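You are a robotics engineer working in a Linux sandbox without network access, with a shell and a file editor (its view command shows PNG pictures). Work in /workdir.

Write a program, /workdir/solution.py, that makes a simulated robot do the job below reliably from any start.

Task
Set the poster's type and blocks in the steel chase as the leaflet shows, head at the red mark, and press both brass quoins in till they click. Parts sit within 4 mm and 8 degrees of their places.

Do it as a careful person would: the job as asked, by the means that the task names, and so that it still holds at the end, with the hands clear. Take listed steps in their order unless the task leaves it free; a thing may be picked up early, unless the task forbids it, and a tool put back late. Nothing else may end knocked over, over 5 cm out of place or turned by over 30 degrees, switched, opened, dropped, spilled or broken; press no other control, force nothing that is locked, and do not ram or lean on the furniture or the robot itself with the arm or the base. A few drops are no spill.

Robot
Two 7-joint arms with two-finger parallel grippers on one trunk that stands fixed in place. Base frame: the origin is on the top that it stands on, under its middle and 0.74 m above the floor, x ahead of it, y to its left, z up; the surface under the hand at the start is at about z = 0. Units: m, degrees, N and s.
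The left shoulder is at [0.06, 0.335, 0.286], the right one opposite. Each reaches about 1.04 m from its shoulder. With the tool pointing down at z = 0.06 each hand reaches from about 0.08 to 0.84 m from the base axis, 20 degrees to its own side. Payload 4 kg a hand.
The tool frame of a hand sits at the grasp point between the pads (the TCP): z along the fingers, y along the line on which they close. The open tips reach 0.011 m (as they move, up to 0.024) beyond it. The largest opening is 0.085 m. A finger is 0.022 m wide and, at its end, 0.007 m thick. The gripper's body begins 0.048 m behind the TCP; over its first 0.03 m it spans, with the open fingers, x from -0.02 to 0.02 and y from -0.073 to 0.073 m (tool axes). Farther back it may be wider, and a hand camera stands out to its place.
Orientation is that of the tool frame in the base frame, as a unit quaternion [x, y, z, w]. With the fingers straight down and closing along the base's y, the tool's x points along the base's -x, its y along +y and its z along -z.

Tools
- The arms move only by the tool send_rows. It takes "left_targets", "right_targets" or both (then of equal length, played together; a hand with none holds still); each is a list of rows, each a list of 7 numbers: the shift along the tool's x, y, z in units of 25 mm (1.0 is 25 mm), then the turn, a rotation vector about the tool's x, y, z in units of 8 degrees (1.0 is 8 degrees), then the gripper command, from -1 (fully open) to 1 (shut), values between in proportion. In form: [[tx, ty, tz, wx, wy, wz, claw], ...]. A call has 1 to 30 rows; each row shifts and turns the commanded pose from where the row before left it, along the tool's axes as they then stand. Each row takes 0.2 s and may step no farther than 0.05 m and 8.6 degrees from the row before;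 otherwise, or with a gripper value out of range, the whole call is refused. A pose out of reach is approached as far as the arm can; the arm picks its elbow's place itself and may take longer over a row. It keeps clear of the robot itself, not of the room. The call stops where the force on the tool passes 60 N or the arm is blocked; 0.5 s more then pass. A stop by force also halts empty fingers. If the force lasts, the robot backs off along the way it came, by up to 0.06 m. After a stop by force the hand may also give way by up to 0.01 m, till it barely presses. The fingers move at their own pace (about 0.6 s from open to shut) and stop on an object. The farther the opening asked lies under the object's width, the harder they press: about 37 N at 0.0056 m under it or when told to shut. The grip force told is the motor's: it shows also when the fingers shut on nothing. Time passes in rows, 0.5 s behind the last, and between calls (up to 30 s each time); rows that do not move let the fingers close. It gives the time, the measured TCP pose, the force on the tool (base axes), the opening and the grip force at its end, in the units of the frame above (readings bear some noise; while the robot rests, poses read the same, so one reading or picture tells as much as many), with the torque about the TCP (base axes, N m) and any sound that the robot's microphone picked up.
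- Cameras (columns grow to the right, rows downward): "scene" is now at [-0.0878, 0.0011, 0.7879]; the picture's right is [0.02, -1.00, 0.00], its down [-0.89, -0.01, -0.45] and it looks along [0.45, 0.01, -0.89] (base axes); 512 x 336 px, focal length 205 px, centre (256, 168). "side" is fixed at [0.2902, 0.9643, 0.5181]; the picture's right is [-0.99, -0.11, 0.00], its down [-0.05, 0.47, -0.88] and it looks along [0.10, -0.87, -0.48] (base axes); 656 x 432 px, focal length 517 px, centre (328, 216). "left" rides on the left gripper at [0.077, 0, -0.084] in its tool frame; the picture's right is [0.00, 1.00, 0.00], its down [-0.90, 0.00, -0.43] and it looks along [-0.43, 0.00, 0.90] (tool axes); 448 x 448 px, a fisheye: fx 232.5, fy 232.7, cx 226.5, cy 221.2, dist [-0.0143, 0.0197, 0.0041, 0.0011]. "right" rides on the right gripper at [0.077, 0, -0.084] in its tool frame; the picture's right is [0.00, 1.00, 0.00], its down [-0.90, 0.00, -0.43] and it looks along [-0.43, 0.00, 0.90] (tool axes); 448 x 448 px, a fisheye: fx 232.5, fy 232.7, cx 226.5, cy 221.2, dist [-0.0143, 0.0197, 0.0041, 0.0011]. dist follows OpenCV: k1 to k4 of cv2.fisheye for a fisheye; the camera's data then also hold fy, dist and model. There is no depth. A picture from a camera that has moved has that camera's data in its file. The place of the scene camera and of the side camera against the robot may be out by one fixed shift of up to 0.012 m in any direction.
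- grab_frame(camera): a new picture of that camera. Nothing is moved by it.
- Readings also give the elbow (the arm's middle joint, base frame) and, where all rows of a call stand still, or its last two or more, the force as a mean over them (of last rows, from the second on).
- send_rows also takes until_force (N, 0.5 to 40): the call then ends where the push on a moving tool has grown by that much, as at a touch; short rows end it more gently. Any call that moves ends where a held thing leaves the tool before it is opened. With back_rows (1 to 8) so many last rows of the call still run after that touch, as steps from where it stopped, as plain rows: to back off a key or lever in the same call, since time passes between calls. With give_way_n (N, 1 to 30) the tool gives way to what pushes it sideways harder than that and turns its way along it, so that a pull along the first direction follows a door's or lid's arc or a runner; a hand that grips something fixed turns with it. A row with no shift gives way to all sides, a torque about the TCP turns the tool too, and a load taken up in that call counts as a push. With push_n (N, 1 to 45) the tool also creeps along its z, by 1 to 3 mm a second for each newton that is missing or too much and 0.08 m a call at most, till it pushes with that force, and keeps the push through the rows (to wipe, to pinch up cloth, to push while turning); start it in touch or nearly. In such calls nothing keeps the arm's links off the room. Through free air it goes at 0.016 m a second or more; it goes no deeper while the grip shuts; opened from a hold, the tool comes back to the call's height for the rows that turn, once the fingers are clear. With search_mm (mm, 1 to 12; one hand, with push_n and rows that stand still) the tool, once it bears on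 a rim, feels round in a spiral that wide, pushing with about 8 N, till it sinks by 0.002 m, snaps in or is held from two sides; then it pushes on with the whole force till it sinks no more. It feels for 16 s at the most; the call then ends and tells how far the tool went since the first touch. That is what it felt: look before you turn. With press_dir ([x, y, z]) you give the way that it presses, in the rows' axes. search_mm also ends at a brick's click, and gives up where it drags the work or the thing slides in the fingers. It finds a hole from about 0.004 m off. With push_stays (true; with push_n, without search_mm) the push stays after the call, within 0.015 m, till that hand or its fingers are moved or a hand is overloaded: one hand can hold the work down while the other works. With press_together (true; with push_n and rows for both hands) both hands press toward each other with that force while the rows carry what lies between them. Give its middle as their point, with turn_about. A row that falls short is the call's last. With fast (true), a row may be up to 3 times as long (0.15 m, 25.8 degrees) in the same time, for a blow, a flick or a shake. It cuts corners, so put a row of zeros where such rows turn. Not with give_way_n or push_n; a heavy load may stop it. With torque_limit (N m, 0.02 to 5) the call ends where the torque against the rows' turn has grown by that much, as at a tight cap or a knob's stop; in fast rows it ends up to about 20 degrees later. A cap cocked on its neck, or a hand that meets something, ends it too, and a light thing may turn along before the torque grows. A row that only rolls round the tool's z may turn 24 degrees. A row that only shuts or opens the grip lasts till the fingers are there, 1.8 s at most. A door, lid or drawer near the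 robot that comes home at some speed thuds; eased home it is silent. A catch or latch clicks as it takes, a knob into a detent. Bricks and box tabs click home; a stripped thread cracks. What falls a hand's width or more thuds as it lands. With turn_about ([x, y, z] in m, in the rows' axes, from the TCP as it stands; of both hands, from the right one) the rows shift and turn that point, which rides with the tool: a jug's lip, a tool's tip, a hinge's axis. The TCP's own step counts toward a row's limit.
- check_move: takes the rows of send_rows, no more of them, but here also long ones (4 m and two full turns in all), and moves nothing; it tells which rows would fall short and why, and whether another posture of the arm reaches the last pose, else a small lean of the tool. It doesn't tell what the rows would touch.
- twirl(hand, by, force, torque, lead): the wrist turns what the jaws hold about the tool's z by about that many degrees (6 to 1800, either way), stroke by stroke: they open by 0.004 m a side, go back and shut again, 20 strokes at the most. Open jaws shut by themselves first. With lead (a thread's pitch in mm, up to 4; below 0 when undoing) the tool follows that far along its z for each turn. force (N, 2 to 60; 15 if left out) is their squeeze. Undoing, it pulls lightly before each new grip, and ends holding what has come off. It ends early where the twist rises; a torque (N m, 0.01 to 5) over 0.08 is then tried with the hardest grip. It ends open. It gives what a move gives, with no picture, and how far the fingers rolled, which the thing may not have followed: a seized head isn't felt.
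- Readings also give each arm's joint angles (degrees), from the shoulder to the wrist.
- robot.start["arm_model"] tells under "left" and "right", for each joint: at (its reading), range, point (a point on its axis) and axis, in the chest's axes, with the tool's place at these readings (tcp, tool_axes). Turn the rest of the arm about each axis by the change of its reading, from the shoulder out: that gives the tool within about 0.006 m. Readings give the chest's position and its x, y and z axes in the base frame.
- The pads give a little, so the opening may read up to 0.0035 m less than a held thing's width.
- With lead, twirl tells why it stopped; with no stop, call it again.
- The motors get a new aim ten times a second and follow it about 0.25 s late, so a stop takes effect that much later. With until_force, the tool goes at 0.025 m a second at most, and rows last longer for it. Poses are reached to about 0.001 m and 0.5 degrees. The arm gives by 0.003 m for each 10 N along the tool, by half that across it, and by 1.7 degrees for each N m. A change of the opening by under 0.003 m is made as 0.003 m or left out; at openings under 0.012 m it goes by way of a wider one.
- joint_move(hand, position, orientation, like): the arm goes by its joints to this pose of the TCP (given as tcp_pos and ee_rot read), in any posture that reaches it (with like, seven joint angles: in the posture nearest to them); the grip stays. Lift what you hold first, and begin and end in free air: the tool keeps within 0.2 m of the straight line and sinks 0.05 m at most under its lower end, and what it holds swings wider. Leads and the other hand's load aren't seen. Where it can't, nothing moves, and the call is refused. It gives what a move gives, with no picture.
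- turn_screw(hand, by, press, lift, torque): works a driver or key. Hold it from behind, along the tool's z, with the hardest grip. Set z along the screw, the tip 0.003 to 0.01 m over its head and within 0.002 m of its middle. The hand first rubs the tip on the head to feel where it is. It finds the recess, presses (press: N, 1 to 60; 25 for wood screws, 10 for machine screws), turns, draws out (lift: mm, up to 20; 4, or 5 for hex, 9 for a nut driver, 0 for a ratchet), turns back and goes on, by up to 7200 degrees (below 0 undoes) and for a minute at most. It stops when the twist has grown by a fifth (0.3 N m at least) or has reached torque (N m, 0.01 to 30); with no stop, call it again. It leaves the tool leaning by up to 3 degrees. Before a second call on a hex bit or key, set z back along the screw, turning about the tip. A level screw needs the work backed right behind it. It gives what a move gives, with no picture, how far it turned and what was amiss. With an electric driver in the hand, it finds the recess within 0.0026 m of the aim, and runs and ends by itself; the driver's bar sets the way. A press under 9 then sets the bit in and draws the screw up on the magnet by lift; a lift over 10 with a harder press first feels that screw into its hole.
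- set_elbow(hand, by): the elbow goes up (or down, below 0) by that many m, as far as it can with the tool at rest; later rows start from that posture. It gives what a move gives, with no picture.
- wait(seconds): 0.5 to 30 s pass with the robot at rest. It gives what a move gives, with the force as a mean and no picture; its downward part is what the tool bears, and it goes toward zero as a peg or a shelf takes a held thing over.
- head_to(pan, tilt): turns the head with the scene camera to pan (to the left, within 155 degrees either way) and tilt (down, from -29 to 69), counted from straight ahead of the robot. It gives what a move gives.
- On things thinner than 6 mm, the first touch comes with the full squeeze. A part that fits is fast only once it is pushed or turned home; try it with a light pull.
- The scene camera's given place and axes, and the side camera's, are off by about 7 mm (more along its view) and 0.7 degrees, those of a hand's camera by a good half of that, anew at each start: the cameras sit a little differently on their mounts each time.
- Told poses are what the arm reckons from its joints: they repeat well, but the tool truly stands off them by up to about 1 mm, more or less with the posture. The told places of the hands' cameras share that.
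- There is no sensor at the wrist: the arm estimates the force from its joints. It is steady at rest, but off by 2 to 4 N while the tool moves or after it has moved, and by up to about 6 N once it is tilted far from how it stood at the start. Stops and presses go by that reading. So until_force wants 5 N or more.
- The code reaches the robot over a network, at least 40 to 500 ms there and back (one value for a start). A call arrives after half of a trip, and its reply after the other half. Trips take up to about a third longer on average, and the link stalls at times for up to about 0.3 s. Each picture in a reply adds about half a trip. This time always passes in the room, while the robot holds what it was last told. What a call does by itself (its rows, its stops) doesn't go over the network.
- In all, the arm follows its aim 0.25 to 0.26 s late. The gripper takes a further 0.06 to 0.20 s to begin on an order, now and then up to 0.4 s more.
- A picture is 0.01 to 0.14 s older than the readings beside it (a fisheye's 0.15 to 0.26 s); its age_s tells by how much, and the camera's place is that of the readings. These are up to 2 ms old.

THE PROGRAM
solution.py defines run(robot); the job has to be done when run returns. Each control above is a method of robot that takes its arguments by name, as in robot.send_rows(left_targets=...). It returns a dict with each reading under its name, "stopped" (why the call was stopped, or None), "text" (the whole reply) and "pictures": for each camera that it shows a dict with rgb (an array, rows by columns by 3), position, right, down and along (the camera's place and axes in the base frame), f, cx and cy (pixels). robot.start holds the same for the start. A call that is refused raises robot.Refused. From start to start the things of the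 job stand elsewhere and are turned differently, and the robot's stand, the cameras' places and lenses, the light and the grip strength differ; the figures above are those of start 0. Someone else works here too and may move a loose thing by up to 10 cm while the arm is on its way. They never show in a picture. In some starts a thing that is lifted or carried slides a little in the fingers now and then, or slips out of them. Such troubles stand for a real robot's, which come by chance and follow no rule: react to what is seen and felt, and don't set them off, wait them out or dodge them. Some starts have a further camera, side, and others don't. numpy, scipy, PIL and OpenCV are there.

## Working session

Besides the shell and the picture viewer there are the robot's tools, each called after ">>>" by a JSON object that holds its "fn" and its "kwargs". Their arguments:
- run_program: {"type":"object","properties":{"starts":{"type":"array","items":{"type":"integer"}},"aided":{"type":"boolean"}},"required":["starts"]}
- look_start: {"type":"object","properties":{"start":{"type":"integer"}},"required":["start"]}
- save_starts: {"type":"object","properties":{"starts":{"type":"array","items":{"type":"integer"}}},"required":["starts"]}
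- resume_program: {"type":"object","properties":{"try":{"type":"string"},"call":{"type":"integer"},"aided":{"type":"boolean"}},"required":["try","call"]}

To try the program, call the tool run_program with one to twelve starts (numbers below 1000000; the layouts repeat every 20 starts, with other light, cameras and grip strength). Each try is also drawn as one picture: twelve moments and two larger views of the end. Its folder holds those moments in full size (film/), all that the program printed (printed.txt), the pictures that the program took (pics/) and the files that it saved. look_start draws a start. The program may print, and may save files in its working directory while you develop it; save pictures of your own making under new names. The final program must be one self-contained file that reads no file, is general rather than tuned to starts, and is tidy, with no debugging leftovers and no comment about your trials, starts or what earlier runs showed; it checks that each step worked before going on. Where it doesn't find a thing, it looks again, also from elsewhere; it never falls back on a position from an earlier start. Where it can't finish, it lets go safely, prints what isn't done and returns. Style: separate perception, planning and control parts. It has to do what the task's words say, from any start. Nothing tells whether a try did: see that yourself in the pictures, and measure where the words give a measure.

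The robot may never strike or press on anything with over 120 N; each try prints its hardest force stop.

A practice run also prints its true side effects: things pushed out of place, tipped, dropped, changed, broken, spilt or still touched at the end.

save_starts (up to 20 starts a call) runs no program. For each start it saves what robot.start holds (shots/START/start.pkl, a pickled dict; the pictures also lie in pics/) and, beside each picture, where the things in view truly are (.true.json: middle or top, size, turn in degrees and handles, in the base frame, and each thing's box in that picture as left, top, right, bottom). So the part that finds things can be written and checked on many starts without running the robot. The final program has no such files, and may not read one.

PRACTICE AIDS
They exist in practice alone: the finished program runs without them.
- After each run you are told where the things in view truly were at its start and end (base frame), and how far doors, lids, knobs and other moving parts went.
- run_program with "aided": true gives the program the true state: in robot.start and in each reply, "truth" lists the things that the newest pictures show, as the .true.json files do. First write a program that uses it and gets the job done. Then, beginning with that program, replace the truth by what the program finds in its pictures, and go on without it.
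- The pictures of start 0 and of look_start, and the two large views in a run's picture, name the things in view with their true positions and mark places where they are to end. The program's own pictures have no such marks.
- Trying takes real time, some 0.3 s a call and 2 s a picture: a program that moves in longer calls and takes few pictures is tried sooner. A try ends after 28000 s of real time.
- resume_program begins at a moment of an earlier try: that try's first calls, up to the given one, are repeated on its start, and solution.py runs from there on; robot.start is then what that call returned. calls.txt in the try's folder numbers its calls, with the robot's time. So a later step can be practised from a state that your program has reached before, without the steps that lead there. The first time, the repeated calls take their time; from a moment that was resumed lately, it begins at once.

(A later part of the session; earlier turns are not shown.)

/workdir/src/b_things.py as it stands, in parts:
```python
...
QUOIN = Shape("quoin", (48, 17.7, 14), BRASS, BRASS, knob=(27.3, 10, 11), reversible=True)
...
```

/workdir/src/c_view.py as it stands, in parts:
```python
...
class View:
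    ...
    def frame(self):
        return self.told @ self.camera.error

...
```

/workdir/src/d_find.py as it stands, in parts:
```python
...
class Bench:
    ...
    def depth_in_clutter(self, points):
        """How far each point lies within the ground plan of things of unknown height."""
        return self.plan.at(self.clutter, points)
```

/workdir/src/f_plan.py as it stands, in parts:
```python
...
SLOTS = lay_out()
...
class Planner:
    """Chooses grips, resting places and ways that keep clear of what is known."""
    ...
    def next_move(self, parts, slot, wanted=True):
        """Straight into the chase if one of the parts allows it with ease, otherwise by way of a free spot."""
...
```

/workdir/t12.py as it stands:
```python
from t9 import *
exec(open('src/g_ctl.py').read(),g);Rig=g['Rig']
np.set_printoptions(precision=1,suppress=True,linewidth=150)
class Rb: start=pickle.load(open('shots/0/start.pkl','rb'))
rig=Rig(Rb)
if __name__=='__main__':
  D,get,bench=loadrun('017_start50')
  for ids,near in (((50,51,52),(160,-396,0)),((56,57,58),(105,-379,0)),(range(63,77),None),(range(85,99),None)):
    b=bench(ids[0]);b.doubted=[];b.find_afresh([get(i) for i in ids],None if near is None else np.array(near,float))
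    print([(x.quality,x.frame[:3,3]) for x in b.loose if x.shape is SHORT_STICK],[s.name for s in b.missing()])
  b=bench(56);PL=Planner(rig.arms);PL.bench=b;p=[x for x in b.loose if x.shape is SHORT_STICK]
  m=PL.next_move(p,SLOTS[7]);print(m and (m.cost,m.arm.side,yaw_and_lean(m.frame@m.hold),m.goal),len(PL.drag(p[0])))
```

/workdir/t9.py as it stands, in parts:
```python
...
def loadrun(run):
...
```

```bash
cd /workdir && cp bak/solution_final2.py solution.py; grep -E "^[0-9]+ (SEATED|SETBACK|EVERYWHERE|DRAG|find|PROOF)|LOST" runs/034_start204/log.txt | cut -c1-150 | sed 's/ cpu.*//' | tail -70
```

```text
119 find v 18 19 of 19 [('fern block', 0.67, [183.0, -147.0, 16.0], 1.0), ('long stick', 0.69, [375.0, -164.0, 12.0], 1.0), ('quoin', 0.7, [353.0, -41
149   recheck v 19 letter T ('LOST', [0.0, 0.0])
159 find v 22 2 of 2 [('letter T', 0.89, [528.0, 496.0, 9.0], 1.0), ('star ornament', 0.92, [433.0, 476.0, 15.0], 1.0)]
199 SEATED # 103 letter T [-0.2, -0.7, -0.6, -0.1, 0.1, 0.0] steps 4
236 SEATED # 126 letter N [-0.0, -0.9, -0.1, 0.0, 0.6, 0.1] steps 3
298 SEATED # 161 letter I [0.8, -0.5, -0.2, 0.1, 0.3, 0.1] steps 4
348 SEATED # 187 letter R [0.6, -0.4, -0.1, 0.2, 0.5, -0.6] steps 3
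390 SEATED # 211 letter P [-0.3, -0.5, 0.2, 0.0, 0.0, 0.1] steps 3
427 SEATED # 234 long stick [0.3, -0.4, -0.2, 0.5, 0.0, -0.0] steps 3
488 SEATED # 269 fish block [-0.2, -0.5, -0.7, 0.1, -0.2, 0.3] steps 4
515   recheck v 57 short stick ('LOST', [0.62, 0.62])
525 find v 60 2 of 2 [('long stick', 0.76, [374.0, -164.0, 11.0], 1.0), ('short stick', 0.8, [434.0, -142.0, 11.0], 1.0)]
576 SEATED # 319 short stick [0.3, 0.3, -0.1, -0.1, 0.4, 0.7] steps 5
636 SEATED # 354 fern block [1.8, -0.1, -0.4, -0.4, 0.3, 0.0] steps 4
672 SEATED # 377 long stick [1.4, -1.0, -0.3, 0.1, -0.2, -0.1] steps 3
713 SEATED # 400 star ornament [0.4, -0.3, -0.3, 0.1, 0.6, -0.5] steps 3
756 SEATED # 423 letter E [0.1, -0.4, -0.2, -0.0, 0.2, 0.1] steps 3
795 SEATED # 446 letter L [0.5, -0.5, -0.1, -0.0, 0.1, -0.2] steps 3
841 SEATED # 471 letter A [0.5, -1.0, -0.3, 0.0, 0.1, -0.1] steps 3
891 SEATED # 498 letter S [1.4, -0.1, -0.3, 0.1, 0.2, 0.1] steps 3
951 SEATED # 533 star ornament [1.7, -1.2, -0.2, 0.1, 0.4, -0.1] steps 4
1017 SEATED # 571 long stick [1.2, -1.1, -0.4, 0.2, -0.3, 0.6] steps 5
1017 DRAG # 571 quoin
1055 find v 109 1 of 2 [('quoin', 0.84, [353.0, -417.0, 14.0], -0.0)]
1055   inspect v 109 quoin ('LOST', [0.33, 0.34])
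1055 find v 109 0 of 1 []
1055 find v 109 0 of 1 []
1055 DRAG # 590 quoin
1093 find v 112 2 of 2 [('quoin', 0.78, [352.0, -393.0, 14.0], 0.0), ('quoin', 0.81, [436.0, -350.0, 13.0], 0.0)]
1128   recheck v 115 quoin ('LOST', [0.54, 0.54])
1139 find v 118 0 of 1 []
1139 find v 118 0 of 1 []
1139 find v 118 0 of 1 []
1139 DRAG # 631 quoin
1174 find v 121 1 of 2 [('quoin', 0.85, [352.0, -368.0, 12.0], 0.0)]
1174 find v 121 0 of 1 []
1174 find v 121 0 of 1 []
1174 DRAG # 647 quoin
1205 find v 124 0 of 2 []
1205   inspect v 124 quoin ('LOST', [0.25, 0.26])
1205 find v 124 0 of 2 []
1205 find v 124 0 of 2 []
1205 EVERYWHERE # 663 ['quoin', 'quoin']
1297 find v 138 1 of 2 [('quoin', 0.78, [407.0, -142.0, 14.0], 0.0)]
1297 find v 138 0 of 1 []
1297 find v 138 0 of 1 []
1365 SEATED # 741 quoin [0.2, -1.0, -0.1, 0.0, -0.0, 0.3] steps 9
1365 EVERYWHERE # 741 ['quoin']
1452 find v 156 1 of 1 [('quoin', 0.64, [354.0, -343.0, 13.0], 0.0)]
1539 SEATED # 834 quoin [0.9, -0.8, -0.1, 0.0, -0.0, -0.1] steps 4
1552 PROOF 0 [('tter T', 0.92, [0.1, 0.1, -0.0, -0.3, -0.6, 0.1]), ('tter N', 0.91, [-0.2, -0.1, -0.0, -1.1, 0.8, -0.0]), ('tter I', 0.93, [0.1, -0.1,
```

```bash
cd /workdir && cat > t41.py <<'E'
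from t12 import *
from PIL import Image
D,get,bench=loadrun('034_start204')
ids=(107,108,109,115,119,122,123,124)
ims=[D[i]['picture']['rgb'] for i in ids]
Image.fromarray(np.vstack([np.hstack(ims[:4]),np.hstack(ims[4:])])).resize((1344,672)).save('/tmp/v.png')
b=bench(106);PL=Planner(rig.arms);PL.bench=b
for p in b.loose:
    if p.shape is QUOIN:
        m=PL.next_move([p],SLOTS[17]);print(p.frame[:3,3],p.frame[2,:3],round(b.depth_in_clutter(p.frame[:3,3])),m and round(m.cost))
print(get(109).camera.wood)
E
python3 t41.py; sed -n '/^def materials/,/^def likeness/p' src/*.py | head -60
```

```text
[ 457.6 -356.1   13.9] [-0.1  1.   0.1] -56 498
[ 352.7 -416.2   12.2] [0.2 1.  0. ] -12 None
[205.3 184.3 132. ]
def materials(view):
    """For each pixel, the chance in per cent that it shows each material. Burnt-out colours get the wood's hue."""
    light = cv2.GaussianBlur(view.image, (0, 0), 0.6) / view.camera.wood
    burnt = np.clip((np.minimum.accumulate(view.image, axis=2) - 218) / 16, 0, 1)
    for channel in (1, 0):
        light[..., channel] += burnt[..., channel] * np.maximum(light[..., channel + 1] - light[..., channel], 0)
    red, green, blue = np.moveaxis(np.log((light * WOOD + 10) / (WOOD[1] + 10)), -1, 0)
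    shades = np.stack([red - green, green - blue, green], axis=-1) / SHADE_SPREAD
    square, likely = (shades ** 2).sum(2), []
    for line in PALETTE.values():
        line, nearest = np.array(line, np.float32) / SHADE_SPREAD, np.inf
        for start, way in zip(line, np.diff(line, axis=0)):
            along = shades @ way - start @ way
            share = np.clip(along / (way @ way), 0, 1)
            from_start = start @ start - shades @ (2 * start)
            nearest = np.minimum(nearest, from_start + share * (share * (way @ way) - 2 * along))
        likely.append(np.exp(-np.minimum(square + nearest, 60) / 2))
    total = sum(likely) + 0.004
    return np.stack([100 * each / total for each in likely] + [90 * burnt[..., 1]], axis=-1).round().astype(np.uint8)


def edge_field(image, blur):
    """Thin edges, smoothed to a height of one, as complex numbers whose angle is twice their direction."""
    smooth = cv2.GaussianBlur(image, (0, 0), 0.8)
    level = 4 * (cv2.blur(smooth.mean(2), (5, 5)) + 25)
    across, down = (cv2.Sobel(smooth, cv2.CV_32F, *order) / level[..., None] for order in ((1, 0), (0, 1)))
    doubled = -((across + 1j * down) ** 2).sum(2)
    thin = cv2.Canny((2000 * across).astype(np.int16), (2000 * down).astype(np.int16), 30, 30, L2gradient=True) > 0
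    field = thin * np.clip((np.sqrt(np.abs(doubled)) - 0.035) / 0.06, 0, 1) * doubled / (np.abs(doubled) + 1e-9)
    return (ndimage.gaussian_filter(field, blur) * 2.4 * blur).astype(np.complex64)


def picture_edges(view):
    return edge_field(view.image, 1.5)


def likeness(shape, frames, views, others=None):
```

View /tmp/v.png

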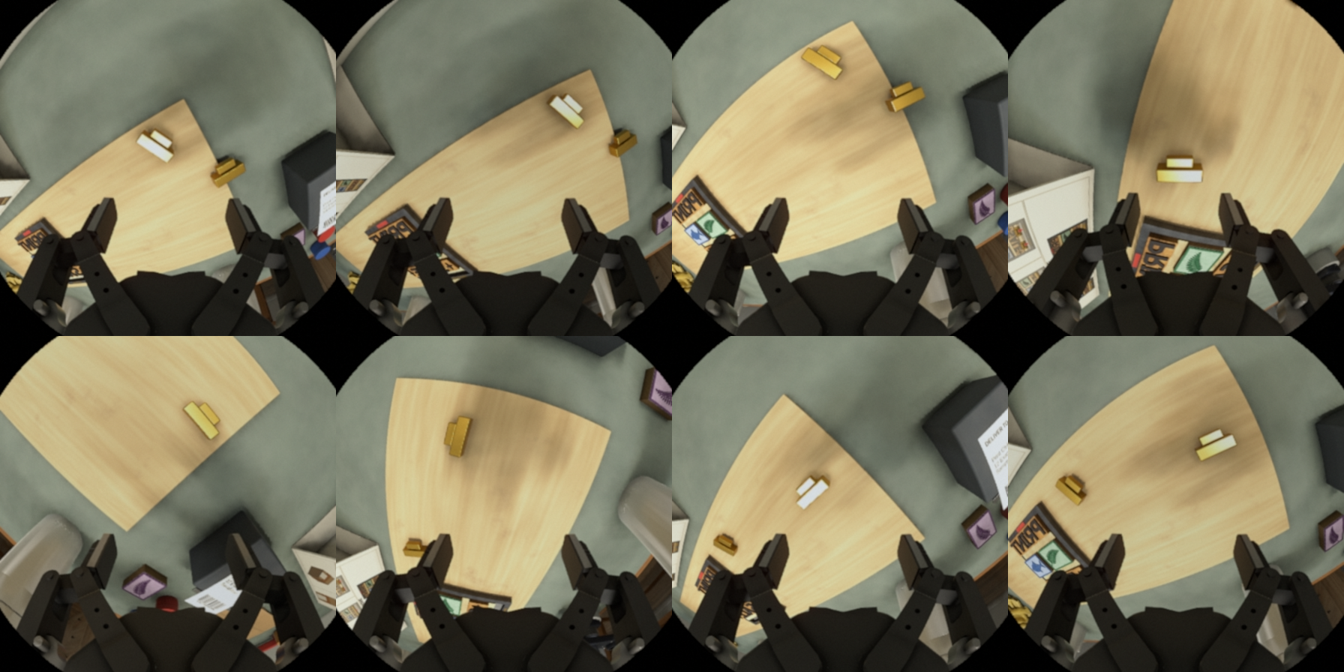

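```bash
cd /workdir && md5sum solution.py bak/solution_final2.py && wc -l solution.py src/*.py && ls runs | tail -20 && cat mk.sh
```

```text
3682082fd6dff27d5733e7bff2260b57  solution.py
3682082fd6dff27d5733e7bff2260b57  bak/solution_final2.py
  2101 solution.py
   136 src/a_head.py
   209 src/b_things.py
   278 src/c_view.py
   466 src/d_find.py
   112 src/e_arm.py
   365 src/f_plan.py
   153 src/g_ctl.py
   382 src/h_job.py
    19 src/t_joint.py
    19 src/t_moved.py
    16 src/t_press.py
    32 src/t_survey.py
    73 src/z_dev.py
  4361 total
028_start137
028_start138
028_start139
029_start139
029_start152
029_start154
029_start155
029_start159
029_start179
030_start139
031_start139
032_start139
033_start200
033_start201
033_start202
033_start203
033_start204
033_start205
033_start206
034_start204
cd /workdir; cat src/[a-h]_*.py $@ > solution.py; python3 -c "import ast;ast.parse(open('/workdir/solution.py').read())"; wc -l solution.py
```

```bash
cd /workdir && cat src/d_find.py
```

```text
# ---- Finding the parts ----

# Each material's shades as a line through (red over green, green over blue, brightness), all as
# logarithms and with the board's wood rendered as WOOD.
WOOD = np.array([200, 168, 118], np.float32)
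PALETTE = {
    TABLE: [(-0.04, 0.11, -0.8), (-0.05, 0.11, -0.25)],
    PAPER: [(0.03, 0.09, -0.25), (0.04, 0.1, 0.2)],
    BROWN: [(0.27, 0.35, -0.5), (0.31, 0.5, -0.2), (0.39, 0.64, -1.1), (0.28, 0.48, -1.3), (0.25, 0.33, -1.9)],
    INK: [(0.06, 0.04, -0.85), (0.12, 0.1, -1.5), (0.05, 0.04, -2.3), (-0.02, 0.05, -1.3)],
    PALE: [(0.18, 0.37, -0.6), (0.16, 0.33, 0.1), (0.17, 0.34, 0.6), (0.02, 0.25, 0.28)],
    BLUE: [(-0.08, -0.11, -1.2), (-0.05, -0.1, 0.1), (-0.21, -0.33, -0.55), (-0.25, -0.33, -1.6)],
    GREEN: [(-0.17, 0.17, -0.9), (-0.13, 0.15, 0.15), (-0.35, 0.31, -0.5), (-0.39, 0.28, -1.5)],
    BRASS: [(-0.04, 0.3, 0.38), (0.06, 0.52, 0.35), (0.17, 0.54, 0.3), (0.22, 0.8, 0.1), (0.27, 0.88, -0.6),
            (0.35, 1.1, -1.2)]}
SHADE_SPREAD = np.array([0.035, 0.06, 0.25], np.float32)

# A part and how well it was seen (up to 1); zero marks one that is only expected to lie there.
Sighting = namedtuple("Sighting", "quality shape frame")
CREDIBLE, SURE = 0.64, 0.74


def materials(view):
    """For each pixel, the chance in per cent that it shows each material. Burnt-out colours get the wood's hue."""
    light = cv2.GaussianBlur(view.image, (0, 0), 0.6) / view.camera.wood
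    burnt = np.clip((np.minimum.accumulate(view.image, axis=2) - 218) / 16, 0, 1)
    for channel in (1, 0):
        light[..., channel] += burnt[..., channel] * np.maximum(light[..., channel + 1] - light[..., channel], 0)
    red, green, blue = np.moveaxis(np.log((light * WOOD + 10) / (WOOD[1] + 10)), -1, 0)
    shades = np.stack([red - green, green - blue, green], axis=-1) / SHADE_SPREAD
    square, likely = (shades ** 2).sum(2), []
    for line in PALETTE.values():
        line, nearest = np.array(line, np.float32) / SHADE_SPREAD, np.inf
        for start, way in zip(line, np.diff(line, axis=0)):
            along = shades @ way - start @ way
            share = np.clip(along / (way @ way), 0, 1)
            from_start = start @ start - shades @ (2 * start)
            nearest = np.minimum(nearest, from_start + share * (share * (way @ way) - 2 * along))
        likely.append(np.exp(-np.minimum(square + nearest, 60) / 2))
    total = sum(likely) + 0.004
    return np.stack([100 * each / total for each in likely] + [90 * burnt[..., 1]], axis=-1).round().astype(np.uint8)


def edge_field(image, blur):
    """Thin edges, smoothed to a height of one, as complex numbers whose angle is twice their direction."""
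    smooth = cv2.GaussianBlur(image, (0, 0), 0.8)
    level = 4 * (cv2.blur(smooth.mean(2), (5, 5)) + 25)
    across, down = (cv2.Sobel(smooth, cv2.CV_32F, *order) / level[..., None] for order in ((1, 0), (0, 1)))
    doubled = -((across + 1j * down) ** 2).sum(2)
    thin = cv2.Canny((2000 * across).astype(np.int16), (2000 * down).astype(np.int16), 30, 30, L2gradient=True) > 0
    field = thin * np.clip((np.sqrt(np.abs(doubled)) - 0.035) / 0.06, 0, 1) * doubled / (np.abs(doubled) + 1e-9)
    return (ndimage.gaussian_filter(field, blur) * 2.4 * blur).astype(np.complex64)


def picture_edges(view):
    return edge_field(view.image, 1.5)


def likeness(shape, frames, views, others=None):
    """For each pose, how well the pictures show the shape's materials and its edges there (0 to 1 each).

    What the other boxes hide of the shape at the first pose is left out."""
    (points, normals, material, area), edges = shape.surface(), shape.edges(6)
    everything = np.vstack([points, edges.points, edges.points + edges.along]).T.astype(np.float32)
    first, second = len(points), len(points) + len(edges.points)
    sums, may_glare = np.zeros((4, len(frames))), ~np.isin(material, (BROWN, INK))
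    for view in views:
        seen = (inverse(view.frame) @ frames).astype(np.float32)
        columns, rows = view.lens(*(seen[:, :3, :3] @ everything + seen[:, :3, 3:]).transpose(1, 0, 2))
        height, width = view.open.shape
        cells = (np.clip(rows[:, :second] + 0.5, 0, height - 1).astype(int) * width
                 + np.clip(columns[:, :second] + 0.5, 0, width - 1).astype(int))
        shown = view.open.take(cells) / np.linalg.norm(seen[:, :3, 3], axis=1, keepdims=True)
        if others is not None:
            shown[:, :first] *= ~others.hide(apply(frames[0], points + 1.6 * normals), view.eye, 1.5)
        toward = unit(-np.einsum("kij,ki->kj", seen[:, :3, :3], seen[:, :3, 3]))
        weight = np.maximum(toward @ normals.T - 0.15, 0) * area * shown[:, :first]
        own, glare = (materials(view).take(cells[:, :first] * len(MATERIALS) + kind) for kind in (material, GLARE))
        agreement = np.maximum(own, glare * may_glare) / 100
        faces = (toward @ edges.face.T > 0).astype(int) + (toward @ edges.other_face.T > 0)
        visible = (faces + edges.outer > 1) * shown[:, first:]
        course = columns[:, second:] - columns[:, first:second] - 1j * (rows[:, second:] - rows[:, first:second])
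        support = (picture_edges(view).take(cells[:, first:]) * course ** 2).real / (np.abs(course) ** 2 + 1e-6)
        sums += [each.sum(1) for each in (weight * agreement, visible * support, weight, visible)]
    return sums[:2] / (sums[2:] + 1e-3)


def settled(shape, frames, ground):
    """The poses raised or lowered until the shape's lowest corner is at the given height."""
    frames = frames.copy()
    frames[..., 2, 3] = ground - (frames[..., 2, :3] @ shape.bulk.points().reshape(-1, 3).T).min(-1)
    return frames


def climb(shape, frames, views, seed):
    """Improves on the best of the poses by ever smaller random changes."""
    random = np.random.default_rng(seed)
    spread = np.array([2.5, 2.5, 3, *(np.minimum(7, 170 / np.hypot(*np.delete(shape.half, i))) for i in range(3))])
    for scale in (1, 1, 0.7, 0.5, 0.35):
        steps = random.normal(size=(14, len(frames), 6)) * spread * scale
        changes = np.tile(np.eye(4), (15, len(frames), 1, 1))
        changes[1:, :, :3, 3] = steps[..., :3]
        changes[1:, :, :3, :3] = Rotation.from_rotvec(
            steps[..., 3:].reshape(-1, 3), degrees=True).as_matrix().reshape(14, -1, 3, 3)
        frames = (frames @ changes).reshape(-1, 4, 4)
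        frames = frames[np.argsort(-likeness(shape, frames, views).sum(0))[:5]]
    return frames[0]


def figure_match(shape, frame, views):
    """How well the dark parts of the top follow the shape's figure, from -1 to 1; a half if it does not show."""
    points, normals, _, _ = shape.surface()
    points = points[(normals[:, 2] > 0) & (np.abs(points[:, :2]) < 0.85 * shape.half[:2]).all(1)]
    shade, inked, lying = [], [], frame[2, 2] < 0.5
    for view in views:
        pixels = view.project(apply(frame, points))
        shown = view.shows(pixels) & ~(lying & shape.hides(points + 0.1 * Z, apply(inverse(frame), view.eye)))
        if shown.any() and unit(view.eye - frame[:3, 3]) @ frame[:3, 2] > 0.3:
            red = np.log(np.maximum(view.sample(pixels[None])[0, shown, 0], 5))
            shade += list(red.mean() - red)
            inked += list(shape.inked(points[shown]))
    in_shadow = 0.15 * lying
    return np.corrcoef(shade + [0, 0.1], inked + [1, 0])[0, 1] + in_shadow if shade else 0.5


def rate(shape, frame, views, others):
    """How well the pictures bear out the shape at this pose. A stick has only its edges to tell it from the board."""
    support, count = edge_support(shape, frame, views, others)
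    quality = math.sqrt(support * min(count / 40, 1) * likeness(shape, frame[None], views, others)[0, 0])
    if shape.is_stick:
        quality *= math.sqrt(support)
    if shape.figure:
        quality *= 0.6 + 0.5 * min(figure_match(shape, frame, views), 0.8)
    return Sighting(quality, shape, frame)


def examine(shape, guess, views, others, slack=(3, 3, 3, 6, 6, 6)):
    """Fits the shape near the guess, or turned half round if its figure shows that, and rates the fit."""
    sighting = rate(shape, fit_edges(shape, guess, views, slack, others), views, others)
    if not shape.figure or (shape.relief and guess[2, 2] > 0.5):
        return sighting
    turned = sighting.frame @ turn(180 * np.eye(3)[np.abs(guess[2, :3]).argmax()])
    other = rate(shape, fit_edges(shape, turned, views, slack, others), views, others)
    gain = other.quality - sighting.quality
    if shape.relief:
        gain += np.subtract(*(edge_support(shape, each.frame, views, others)[0] for each in (other, sighting)))
    return other if gain > 0.02 else sighting


def find_again(part, views, others, slack):
    """The part about where it was, lying as it did."""
    middle, spins = part.frame[:3, 3], np.linspace(-1, 1, 5) * min(7, 300 / max(part.shape.half))
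    frames = np.array([shift(*middle + (x, y, 0)) @ turn(spin * Z) @ shift(*-middle) @ part.frame
                       for x, y, spin in itertools.product(range(-8, 9, 2), range(-8, 9, 2), spins)])
    guesses = part.frame, frames[likeness(part.shape, frames, views).sum(0).argmax()]
    return max((examine(part.shape, guess, views, others, slack) for guess in guesses), key=lambda each: each.quality)


def find_in_hand(shape, hold, view):
    """How the part sits between the fingers, where it may have slid or swung; None if it is not made out."""
    flat = np.abs(hold[:3, 1]) > 0.7
    slack = np.concatenate([np.where(flat, 0.5, 1.5), np.where(flat, 3, 0.3)])
    steps = np.array(list(itertools.product(range(-8, 9, 2), range(-4, 11, 2), range(-36, 37, 3))))
    frames = np.array([view.tool @ shift(x, 0, z + 16) @ turn(pitch * Y) @ shift(z=-16) @ inverse(hold)
                       for x, z, pitch in steps])
    slight = (np.abs(steps[:, :2]).sum(1) <= 2) & (steps[:, 2] == 0)
    guesses = [*frames[slight], *frames[np.argsort(-likeness(shape, frames, [view]).sum(0))[:3]]]
    fits = [fit_edges(shape, guess, [view], slack) for guess in guesses]
    supports = np.array([edge_support(shape, fit, [view])[0] for fit in fits])
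    expected = view.tool @ inverse(hold)
    sight = unit(expected[:3, 3] - view.eye)
    surprises = [(*apart(fit, expected), abs((fit - expected)[:3, 3] @ sight)) for fit in fits]
    best = np.argmax(supports - np.dot(surprises, (0.007, 0.002, 0.02)))
    return inverse(fits[best]) @ view.tool if supports[best] > 0.55 else None


def best_views(views, point):
    """The four nearest views that show the point and what lies round it."""
    ring = point + 14 * np.array([X, Y, -X, -Y])
    showing = [view for view in views if view.shows(view.project(ring)).sum() > 2]
    showing.sort(key=lambda view: np.linalg.norm(view.eye - point))
    return [view for view in showing[:4] if np.linalg.norm(view.eye - point) < 460]


def identify(shapes, guess, views, others, ground):
    """Sightings of those of the shapes that might lie about where the guess is, in any posture."""
    lattice, sightings = np.linspace(-6, 6, 4), []
    for rarity in range(3):
        tries = []
        for shape in shapes:
            yaws = (-5, 0, 5) if shape.is_stick else range(0, 360, 15)
            places = np.array([guess @ shift(x, y) @ turn(yaw * Z) for x in lattice for y in lattice for yaw in yaws])
            for posture in shape.postures[rarity]:
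                frames = settled(shape, places @ posture, ground)
                scores = likeness(shape, frames, views).sum(0)
                tries.append((scores.max(), shape, frames[np.argsort(-scores)[:8]]))
        for seed, (_, shape, frames) in enumerate((3 * sorted(tries, key=lambda each: -each[0]))[:4]):
            quality, _, frame = examine(shape, climb(shape, frames, views, seed), views, others)
            afloat = abs(frame[2, 3] - settled(shape, frame, ground)[2, 3])
            sightings.append(Sighting(quality * np.interp(afloat, (9, 20), (1, 0.6)), shape, frame))
        if max(sighting.quality for sighting in sightings) > (SURE if not shapes[0].is_quoin or rarity else 1):
            break
    return sightings


class Plan:
    """Several pictures merged into a map of what shows at one height over the table."""

    CELL = 2

    def __init__(self, views, height):
        self.grid = table_grid(self.CELL, height)
        self.materials = self.edges = self.weight = 0
        for view in views:
            pixels = view.project(self.grid).astype(np.float32)
            steepness = (view.eye[2] - height) / np.linalg.norm(view.eye - self.grid, axis=2)
            weight = (view.shows(pixels) * (steepness > 0.5) * steepness ** 4).astype(np.float32)
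            self.materials += weight[..., None] * cv2.remap(materials(view), pixels, None, cv2.INTER_NEAREST)
            self.edges += weight * edge_field(view.sample(pixels), 1.0)
            self.weight += weight
        self.materials /= 100 * (self.weight[..., None] + 0.02)
        self.edges /= self.weight + 0.02

    def cells(self, points):
        return np.round((points[..., :2] - self.grid[0, 0, :2]) / self.CELL).astype(np.int32)

    def at(self, layer, points):
        cells = np.clip(self.cells(points), 0, np.array(layer.shape) - 1)
        return layer[cells[..., 0], cells[..., 1]]

    def covered(self, boxes, margin):
        mask = np.zeros(self.weight.shape, np.uint8)
        for corners in Boxes(boxes.frames, boxes.halves + margin).points():
            cv2.fillConvexPoly(mask, cv2.convexHull(self.cells(corners)[:, ::-1]), 1)
        return mask > 0

    def rectangles(self, half, kinds, allowed, known):
        """Poses of free-lying rectangles of the given materials, the most convincing first."""
        reach = int(np.hypot(*half) / self.CELL) + 14
        x, y = self.CELL * np.mgrid[-reach:reach + 1, -reach:reach + 1]
        stuff = np.minimum(self.materials[..., kinds].sum(2), 4 * cv2.blur(self.materials[..., kinds[0]], (11, 11)))
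        if PALE not in kinds:
            disc = cv2.getStructuringElement(cv2.MORPH_ELLIPSE, (min(half) + 18,) * 2)
            too_large = cv2.erode(np.uint8(cv2.blur(stuff, (7, 7)) > 0.35), disc)
            allowed = allowed & (cv2.dilate(too_large, disc, iterations=2) == 0)
        ground = np.maximum(self.materials[..., [TABLE, PAPER, PALE]].sum(2),
                            self.covered(Boxes.joined([known, ROBOT_POSTS]), 6))
        best = best_yaw = 0
        for yaw in np.radians(np.arange(0, 180, min(15, 260 / max(half)))):
            local = (x + 1j * y) * np.exp(-1j * yaw)
            beyond = np.abs(local.real) - half[0], np.abs(local.imag) - half[1]
            inside, ring = np.maximum(*beyond) < 0, np.abs(np.maximum(*beyond) - 17) < 3
            ends, sides = (np.maximum(1 - np.abs(a) / self.CELL, 0) * (b < 0) for a, b in (beyond, beyond[::-1]))
            course = (self.edges * np.complex64(np.exp(2j * yaw))).real.copy()
            outlined = np.maximum(cv2.filter2D(course, -1, (ends - sides) / (ends + sides).sum()), 0)
            free = np.clip(2.5 * cv2.filter2D(ground, -1, ring / ring.sum()) - 1, 0, 1)
            filled = cv2.filter2D(stuff, -1, inside / inside.sum())
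            score = allowed * free * filled * (outlined + 0.3 * (PALE not in kinds))
            best, best_yaw = np.maximum(best, score), np.where(score > best, math.degrees(yaw), best_yaw)
        peaks = np.argwhere((best == ndimage.maximum_filter(best, 11)) & (best > 0.12))
        peaks = sorted(map(tuple, peaks), key=lambda peak: -best[peak])
        return [shift(*self.grid[peak]) @ turn(best_yaw[peak] * Z) for peak in peaks[:60]]


# Shapes that look alike from above, with the half size and materials of what shows.
FAMILIES = [((FISH,), (36, 27), [BLUE, GLARE]), ((FERN,), (36, 27), [GREEN, GLARE]),
            ((T, N, I, R, P, E, L, A, S, STAR), (13, 20), [BROWN, INK]), ((QUOIN,), (22, 9), [BRASS, GLARE]),
            ((LONG_STICK,), (79, 7), [PALE]), ((SHORT_STICK,), (7, 27), [PALE]), ((FISH, FERN), (32, 14), [BROWN])]


def find_parts(wanted, views, known, near=None, ground=4.0):
    """Sightings of the wanted shapes, clear of the known boxes and, if given, near a point.

    Where two things might be the same part, the one that shows its face is believed."""
    plan, wanted, found = Plan(views, ground + 17), list(wanted), []
    allowed = True if near is None else level_distance(plan.grid, near) < 150
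    for family, half, kinds in FAMILIES:
        shapes = [shape for shape in family if shape in wanted]
        if not shapes:
            continue
        sightings, misses, standing = [], 0, known.only(known.halves[:, 2] > 3)
        count, taken = sum(shape in family for shape in wanted), plan.covered(standing, 0) & (ground < 12)
        for guess in plan.rectangles(half, kinds, allowed & ~taken, known):
            nearest = best_views(views, guess[:3, 3])
            if count and misses < 5 and len(nearest) > 1 and not taken[tuple(plan.cells(guess[:3, 3]))]:
                here = identify(shapes, guess, nearest, known, ground)
                best = max(here, key=lambda sighting: sighting.quality)
                sightings += [(each.quality + 0.1 * best.frame[2, 2], each) for each in here]
                count, misses = count - (best.quality > SURE), misses + (best.quality < CREDIBLE)
                taken |= plan.covered(best.shape.solid.at(best.frame), 2) & (best.quality > CREDIBLE)
        for _, sighting in sorted(sightings, key=lambda each: -each[0]):
            body = sighting.shape.solid.at(sighting.frame)
            borne = body.gap(known) < 4 or body.points()[..., 2].min() < BOARD_TOP + 9
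            if sighting.quality > CREDIBLE and sighting.shape in wanted and borne and body.gap(known) > -3:
                wanted.remove(sighting.shape)
                found.append(sighting)
                known = Boxes.joined([known, body])
    return found


# ---- What is known of the bench ----

ROBOT_POSTS = Boxes.joined([Boxes.post(0, 0, 55, 0, 800)] + [Boxes.post(60, y, 47, 0, 200) for y in (-335, 335)])
ROBOT_SHOULDERS = Boxes.joined([Boxes.post(60, y, 80, 200, 600) for y in (-335, 335)])
TABLE_TOP = Boxes.spanning(((-500, 1500), (-1500, 1500), (-100, 0)))


def find_board(plan, chase):
    """The pose and half size of the board that the chase lies on."""
    pale = (plan.materials[..., PALE] > 0.5) | plan.covered(CHASE.solid.at(chase), 12)
    patches, _ = ndimage.label(ndimage.binary_opening(ndimage.binary_fill_holes(pale), np.ones((27, 27))))
    wood = plan.grid[patches == patches[tuple(plan.cells(chase[:3, 3]))]]
    middle, _, yaw = cv2.minAreaRect(wood[:, :2].astype(np.float32))
    board = shift(*middle) @ turn((yaw + 90 * round((heading(chase[:3, 0]) - yaw) / 90)) * Z)
    return board, np.abs(apply(inverse(board), wood)).max(0)[:2]


def find_leaflet(plan, far_edge):
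    """The leaflet as a slab that leans back behind the board's far edge."""
    along = np.arange(-420, 420, 2.0)
    covers_table = plan.at(plan.materials[..., TABLE], apply(far_edge, along[:, None] * X + 45 * Y)) < 0.5
    runs, _ = ndimage.label(ndimage.binary_closing(covers_table, np.ones(9)))
    longest = along[runs == np.argmax(np.bincount(runs, covers_table))]
    return Boxes.spanning(((longest[0] - 5, longest[-1] + 5), (0, 150), (0, 330))).at(
        far_edge @ shift(0, 12) @ turn(-30 * X))


def find_wall(plan, far_edge):
    """All that lies beyond where the table is seen to end, as a block."""
    along, beyond = np.arange(-460, 460, 2.0), np.arange(60, 260, 2.0)
    points = apply(far_edge, along[:, None] * X + beyond[:, None, None] * Y)
    table = ((plan.at(plan.materials[..., TABLE], points) > 0.5) & (points[..., 0] < plan.grid[-1, 0, 0])).sum(1)
    end = beyond[np.argmax(np.cumsum(table - 0.6 * np.median(table[:40])))]
    return Boxes.spanning(((-1500, 1500), (end - 20, 900), (0, 1500))).at(far_edge)


class Bench:
    """The chase, the parts and whatever else is in the way, as last seen."""

    def __init__(self, chase, views):
        self.chase, self.loose, self.placed, self.doubted = chase, [], {}, []
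        self.plan = Plan(views, BOARD_TOP)
        self.board, self.board_half = find_board(self.plan, chase)
        x, y = self.board_half
        far_edge = self.board @ shift(0, y)
        standing = Boxes.joined([ROBOT_POSTS, find_leaflet(self.plan, far_edge),
                                 Boxes.spanning(((-x, x), (-y, y), (-50, BOARD_TOP))).at(self.board)])
        self.fixtures = Boxes.joined([TABLE_TOP, ROBOT_SHOULDERS, standing, find_wall(self.plan, far_edge)])
        self.explained = ((self.plan.materials[..., TABLE] > 0.55) | self.plan.covered(standing, 15)
                          | (self.plan.grid[..., 0] < 100))
        self.clutter = None

    def add(self, parts):
        """Takes note of loose parts; what remains unexplained on the table counts as clutter."""
        self.loose += map(self.grounded, parts)
        self.explained |= self.plan.covered(self.things(), 15)
        clutter = cv2.morphologyEx(np.uint8(~self.explained), cv2.MORPH_OPEN, np.ones((15, 15)))
        clutter = cv2.morphologyEx(clutter, cv2.MORPH_CLOSE, np.ones((41, 41))) > 0
        self.clutter = Plan.CELL * (ndimage.distance_transform_edt(clutter) - ndimage.distance_transform_edt(~clutter))

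    def forget(self, *parts):
        gone = set(map(id, parts))
        self.loose = [part for part in self.loose if id(part) not in gone]
        self.placed = {slot: part for slot, part in self.placed.items() if id(part) not in gone}

    def place(self, part, slot):
        self.forget(part)
        self.placed[slot] = part

    def unplace(self, slot):
        self.loose.append(self.placed.pop(slot))
        return self.loose[-1]

    def doubt_last_line(self):
        """Marks the parts of the latest line as unseen, so that they are looked at again."""
        last = max((slot.line for slot in self.placed), default=None)
        self.placed.update({slot: part._replace(quality=0) for slot, part in self.placed.items() if slot.line == last})

    def missing(self):
        """The shapes of the forme that are not known to lie anywhere."""
        shapes = sum(LEAFLET, [])
        for part in [*self.loose, *self.placed.values()]:
            shapes.remove(part.shape)
        return shapes

    def ground_under(self, part, margin):
        """The heights of table, board or chase floor under the part and that far round it."""
        body = part.shape.solid.at(part.frame)
        points = Boxes(body.frames, body.halves + margin).points(5)
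        on_board, in_chase = ((np.abs(apply(inverse(frame), points))[..., :2] < half).all(-1)
                              for frame, half in ((self.board, self.board_half), (self.chase, CHASE.outer)))
        return np.where(in_chase, self.chase[2, 3], BOARD_TOP * on_board)

    def over_chase(self, part):
        return self.ground_under(part, -3).max() > BOARD_TOP

    def grounded(self, part):
        """The part laid flat on even ground, if it is seen to lie nearly so or even lower."""
        ground, up, body = self.ground_under(part, 3), part.frame[2, :3], part.shape.solid
        flat = settled(part.shape, part.frame @ turn(swing(unit(up.round()), up)), ground.max())
        change = np.abs(body.at(flat).points() - body.at(part.frame).points()).max()
        likely = np.ptp(ground) == 0 and np.abs(up).max() > 0.9 and (change < 5 or part.frame[2, 3] < flat[2, 3] + 2)
        return part._replace(frame=flat) if likely else part

    def follow_chase(self, views, held=None, guess=None):
        """Fits the chase afresh and moves what is placed in it along; returns whether it was found."""
        others = [body for body in (self.things() if guess is None else None, held) if body is not None]
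        others, best = Boxes.joined(others) if others else None, (0.5, None)
        for x, y in itertools.product((0, -2.5, 2.5), repeat=2):
            start = (self.chase if guess is None else guess) @ shift(x, y)
            frame = fit_edges(CHASE, start, views, (2, 2, 0.02, 0.002, 0.002, 1), others, (3, 2, 1.5))
            support = edge_support(CHASE, frame, views, others)[0] - 0.04 * bool(x or y)
            best = (support, frame) if support > best[0] else best
            if support > 0.9:
                break
        if best[1] is not None:
            moved, self.chase = best[1] @ inverse(self.chase), best[1]
            self.placed = {slot: part._replace(frame=moved @ part.frame) for slot, part in self.placed.items()}
        return best[1] is not None

    def recheck(self, part, views):
        """Fits the part afresh and returns it as a loose one, or forgets it if it is not about where it was.

        Less is asked of a part that was given up at this place before and has been found there again."""
        self.forget(part)
        upward = np.abs(part.frame[2, :3]) > 0.7
        slack = np.concatenate([np.where(upward, 0.3, 3), np.where(upward, 6, 0.5)])
        again = find_again(part, views, self.things(), slack)
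        if len(views) > 1:
            again = self.grounded(examine(part.shape, again.frame, views, self.things()))
            again = examine(part.shape, again.frame, views, self.things(), slack)
        if again.quality < CREDIBLE - 0.12 * sum(apart(frame, part.frame)[0] < 4 for frame in self.doubted[-3:]):
            self.doubted.append(part.frame)
            return None
        self.loose.append(again)
        return again

    def find_afresh(self, views, near=None):
        """Looks for the loose parts again, round a point if one is given; what the pictures miss is kept."""
        earlier = [part for part in self.loose if near is None or level_distance(part.frame[:3, 3], near) < 125]
        self.forget(*earlier)
        self.add(find_parts(self.missing(), views, self.things(), near))
        for part in earlier:
            if part.shape in self.missing() and part.shape.solid.at(part.frame).gap(self.things()) > -3:
                self.loose.append(part)
                if best_views(views, part.frame[:3, 3]):
                    self.recheck(part, best_views(views, part.frame[:3, 3]))
        for ground in (16, 28):
            if self.missing():
                self.add(find_parts(self.missing(), views, self.things(), near, ground))

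    def things(self, without=None):
        """The chase and the parts as boxes."""
        parts = [part for part in [*self.loose, *self.placed.values()] if part is not without]
        return Boxes.joined([CHASE.bulk.at(self.chase)] + [part.shape.bulk.at(part.frame) for part in parts])

    def obstacles(self, without=None):
        return Boxes.joined([self.things(without), self.fixtures])

    def depth_in_clutter(self, points):
        """How far each point lies within the ground plan of things of unknown height."""
        return self.plan.at(self.clutter, points)
```

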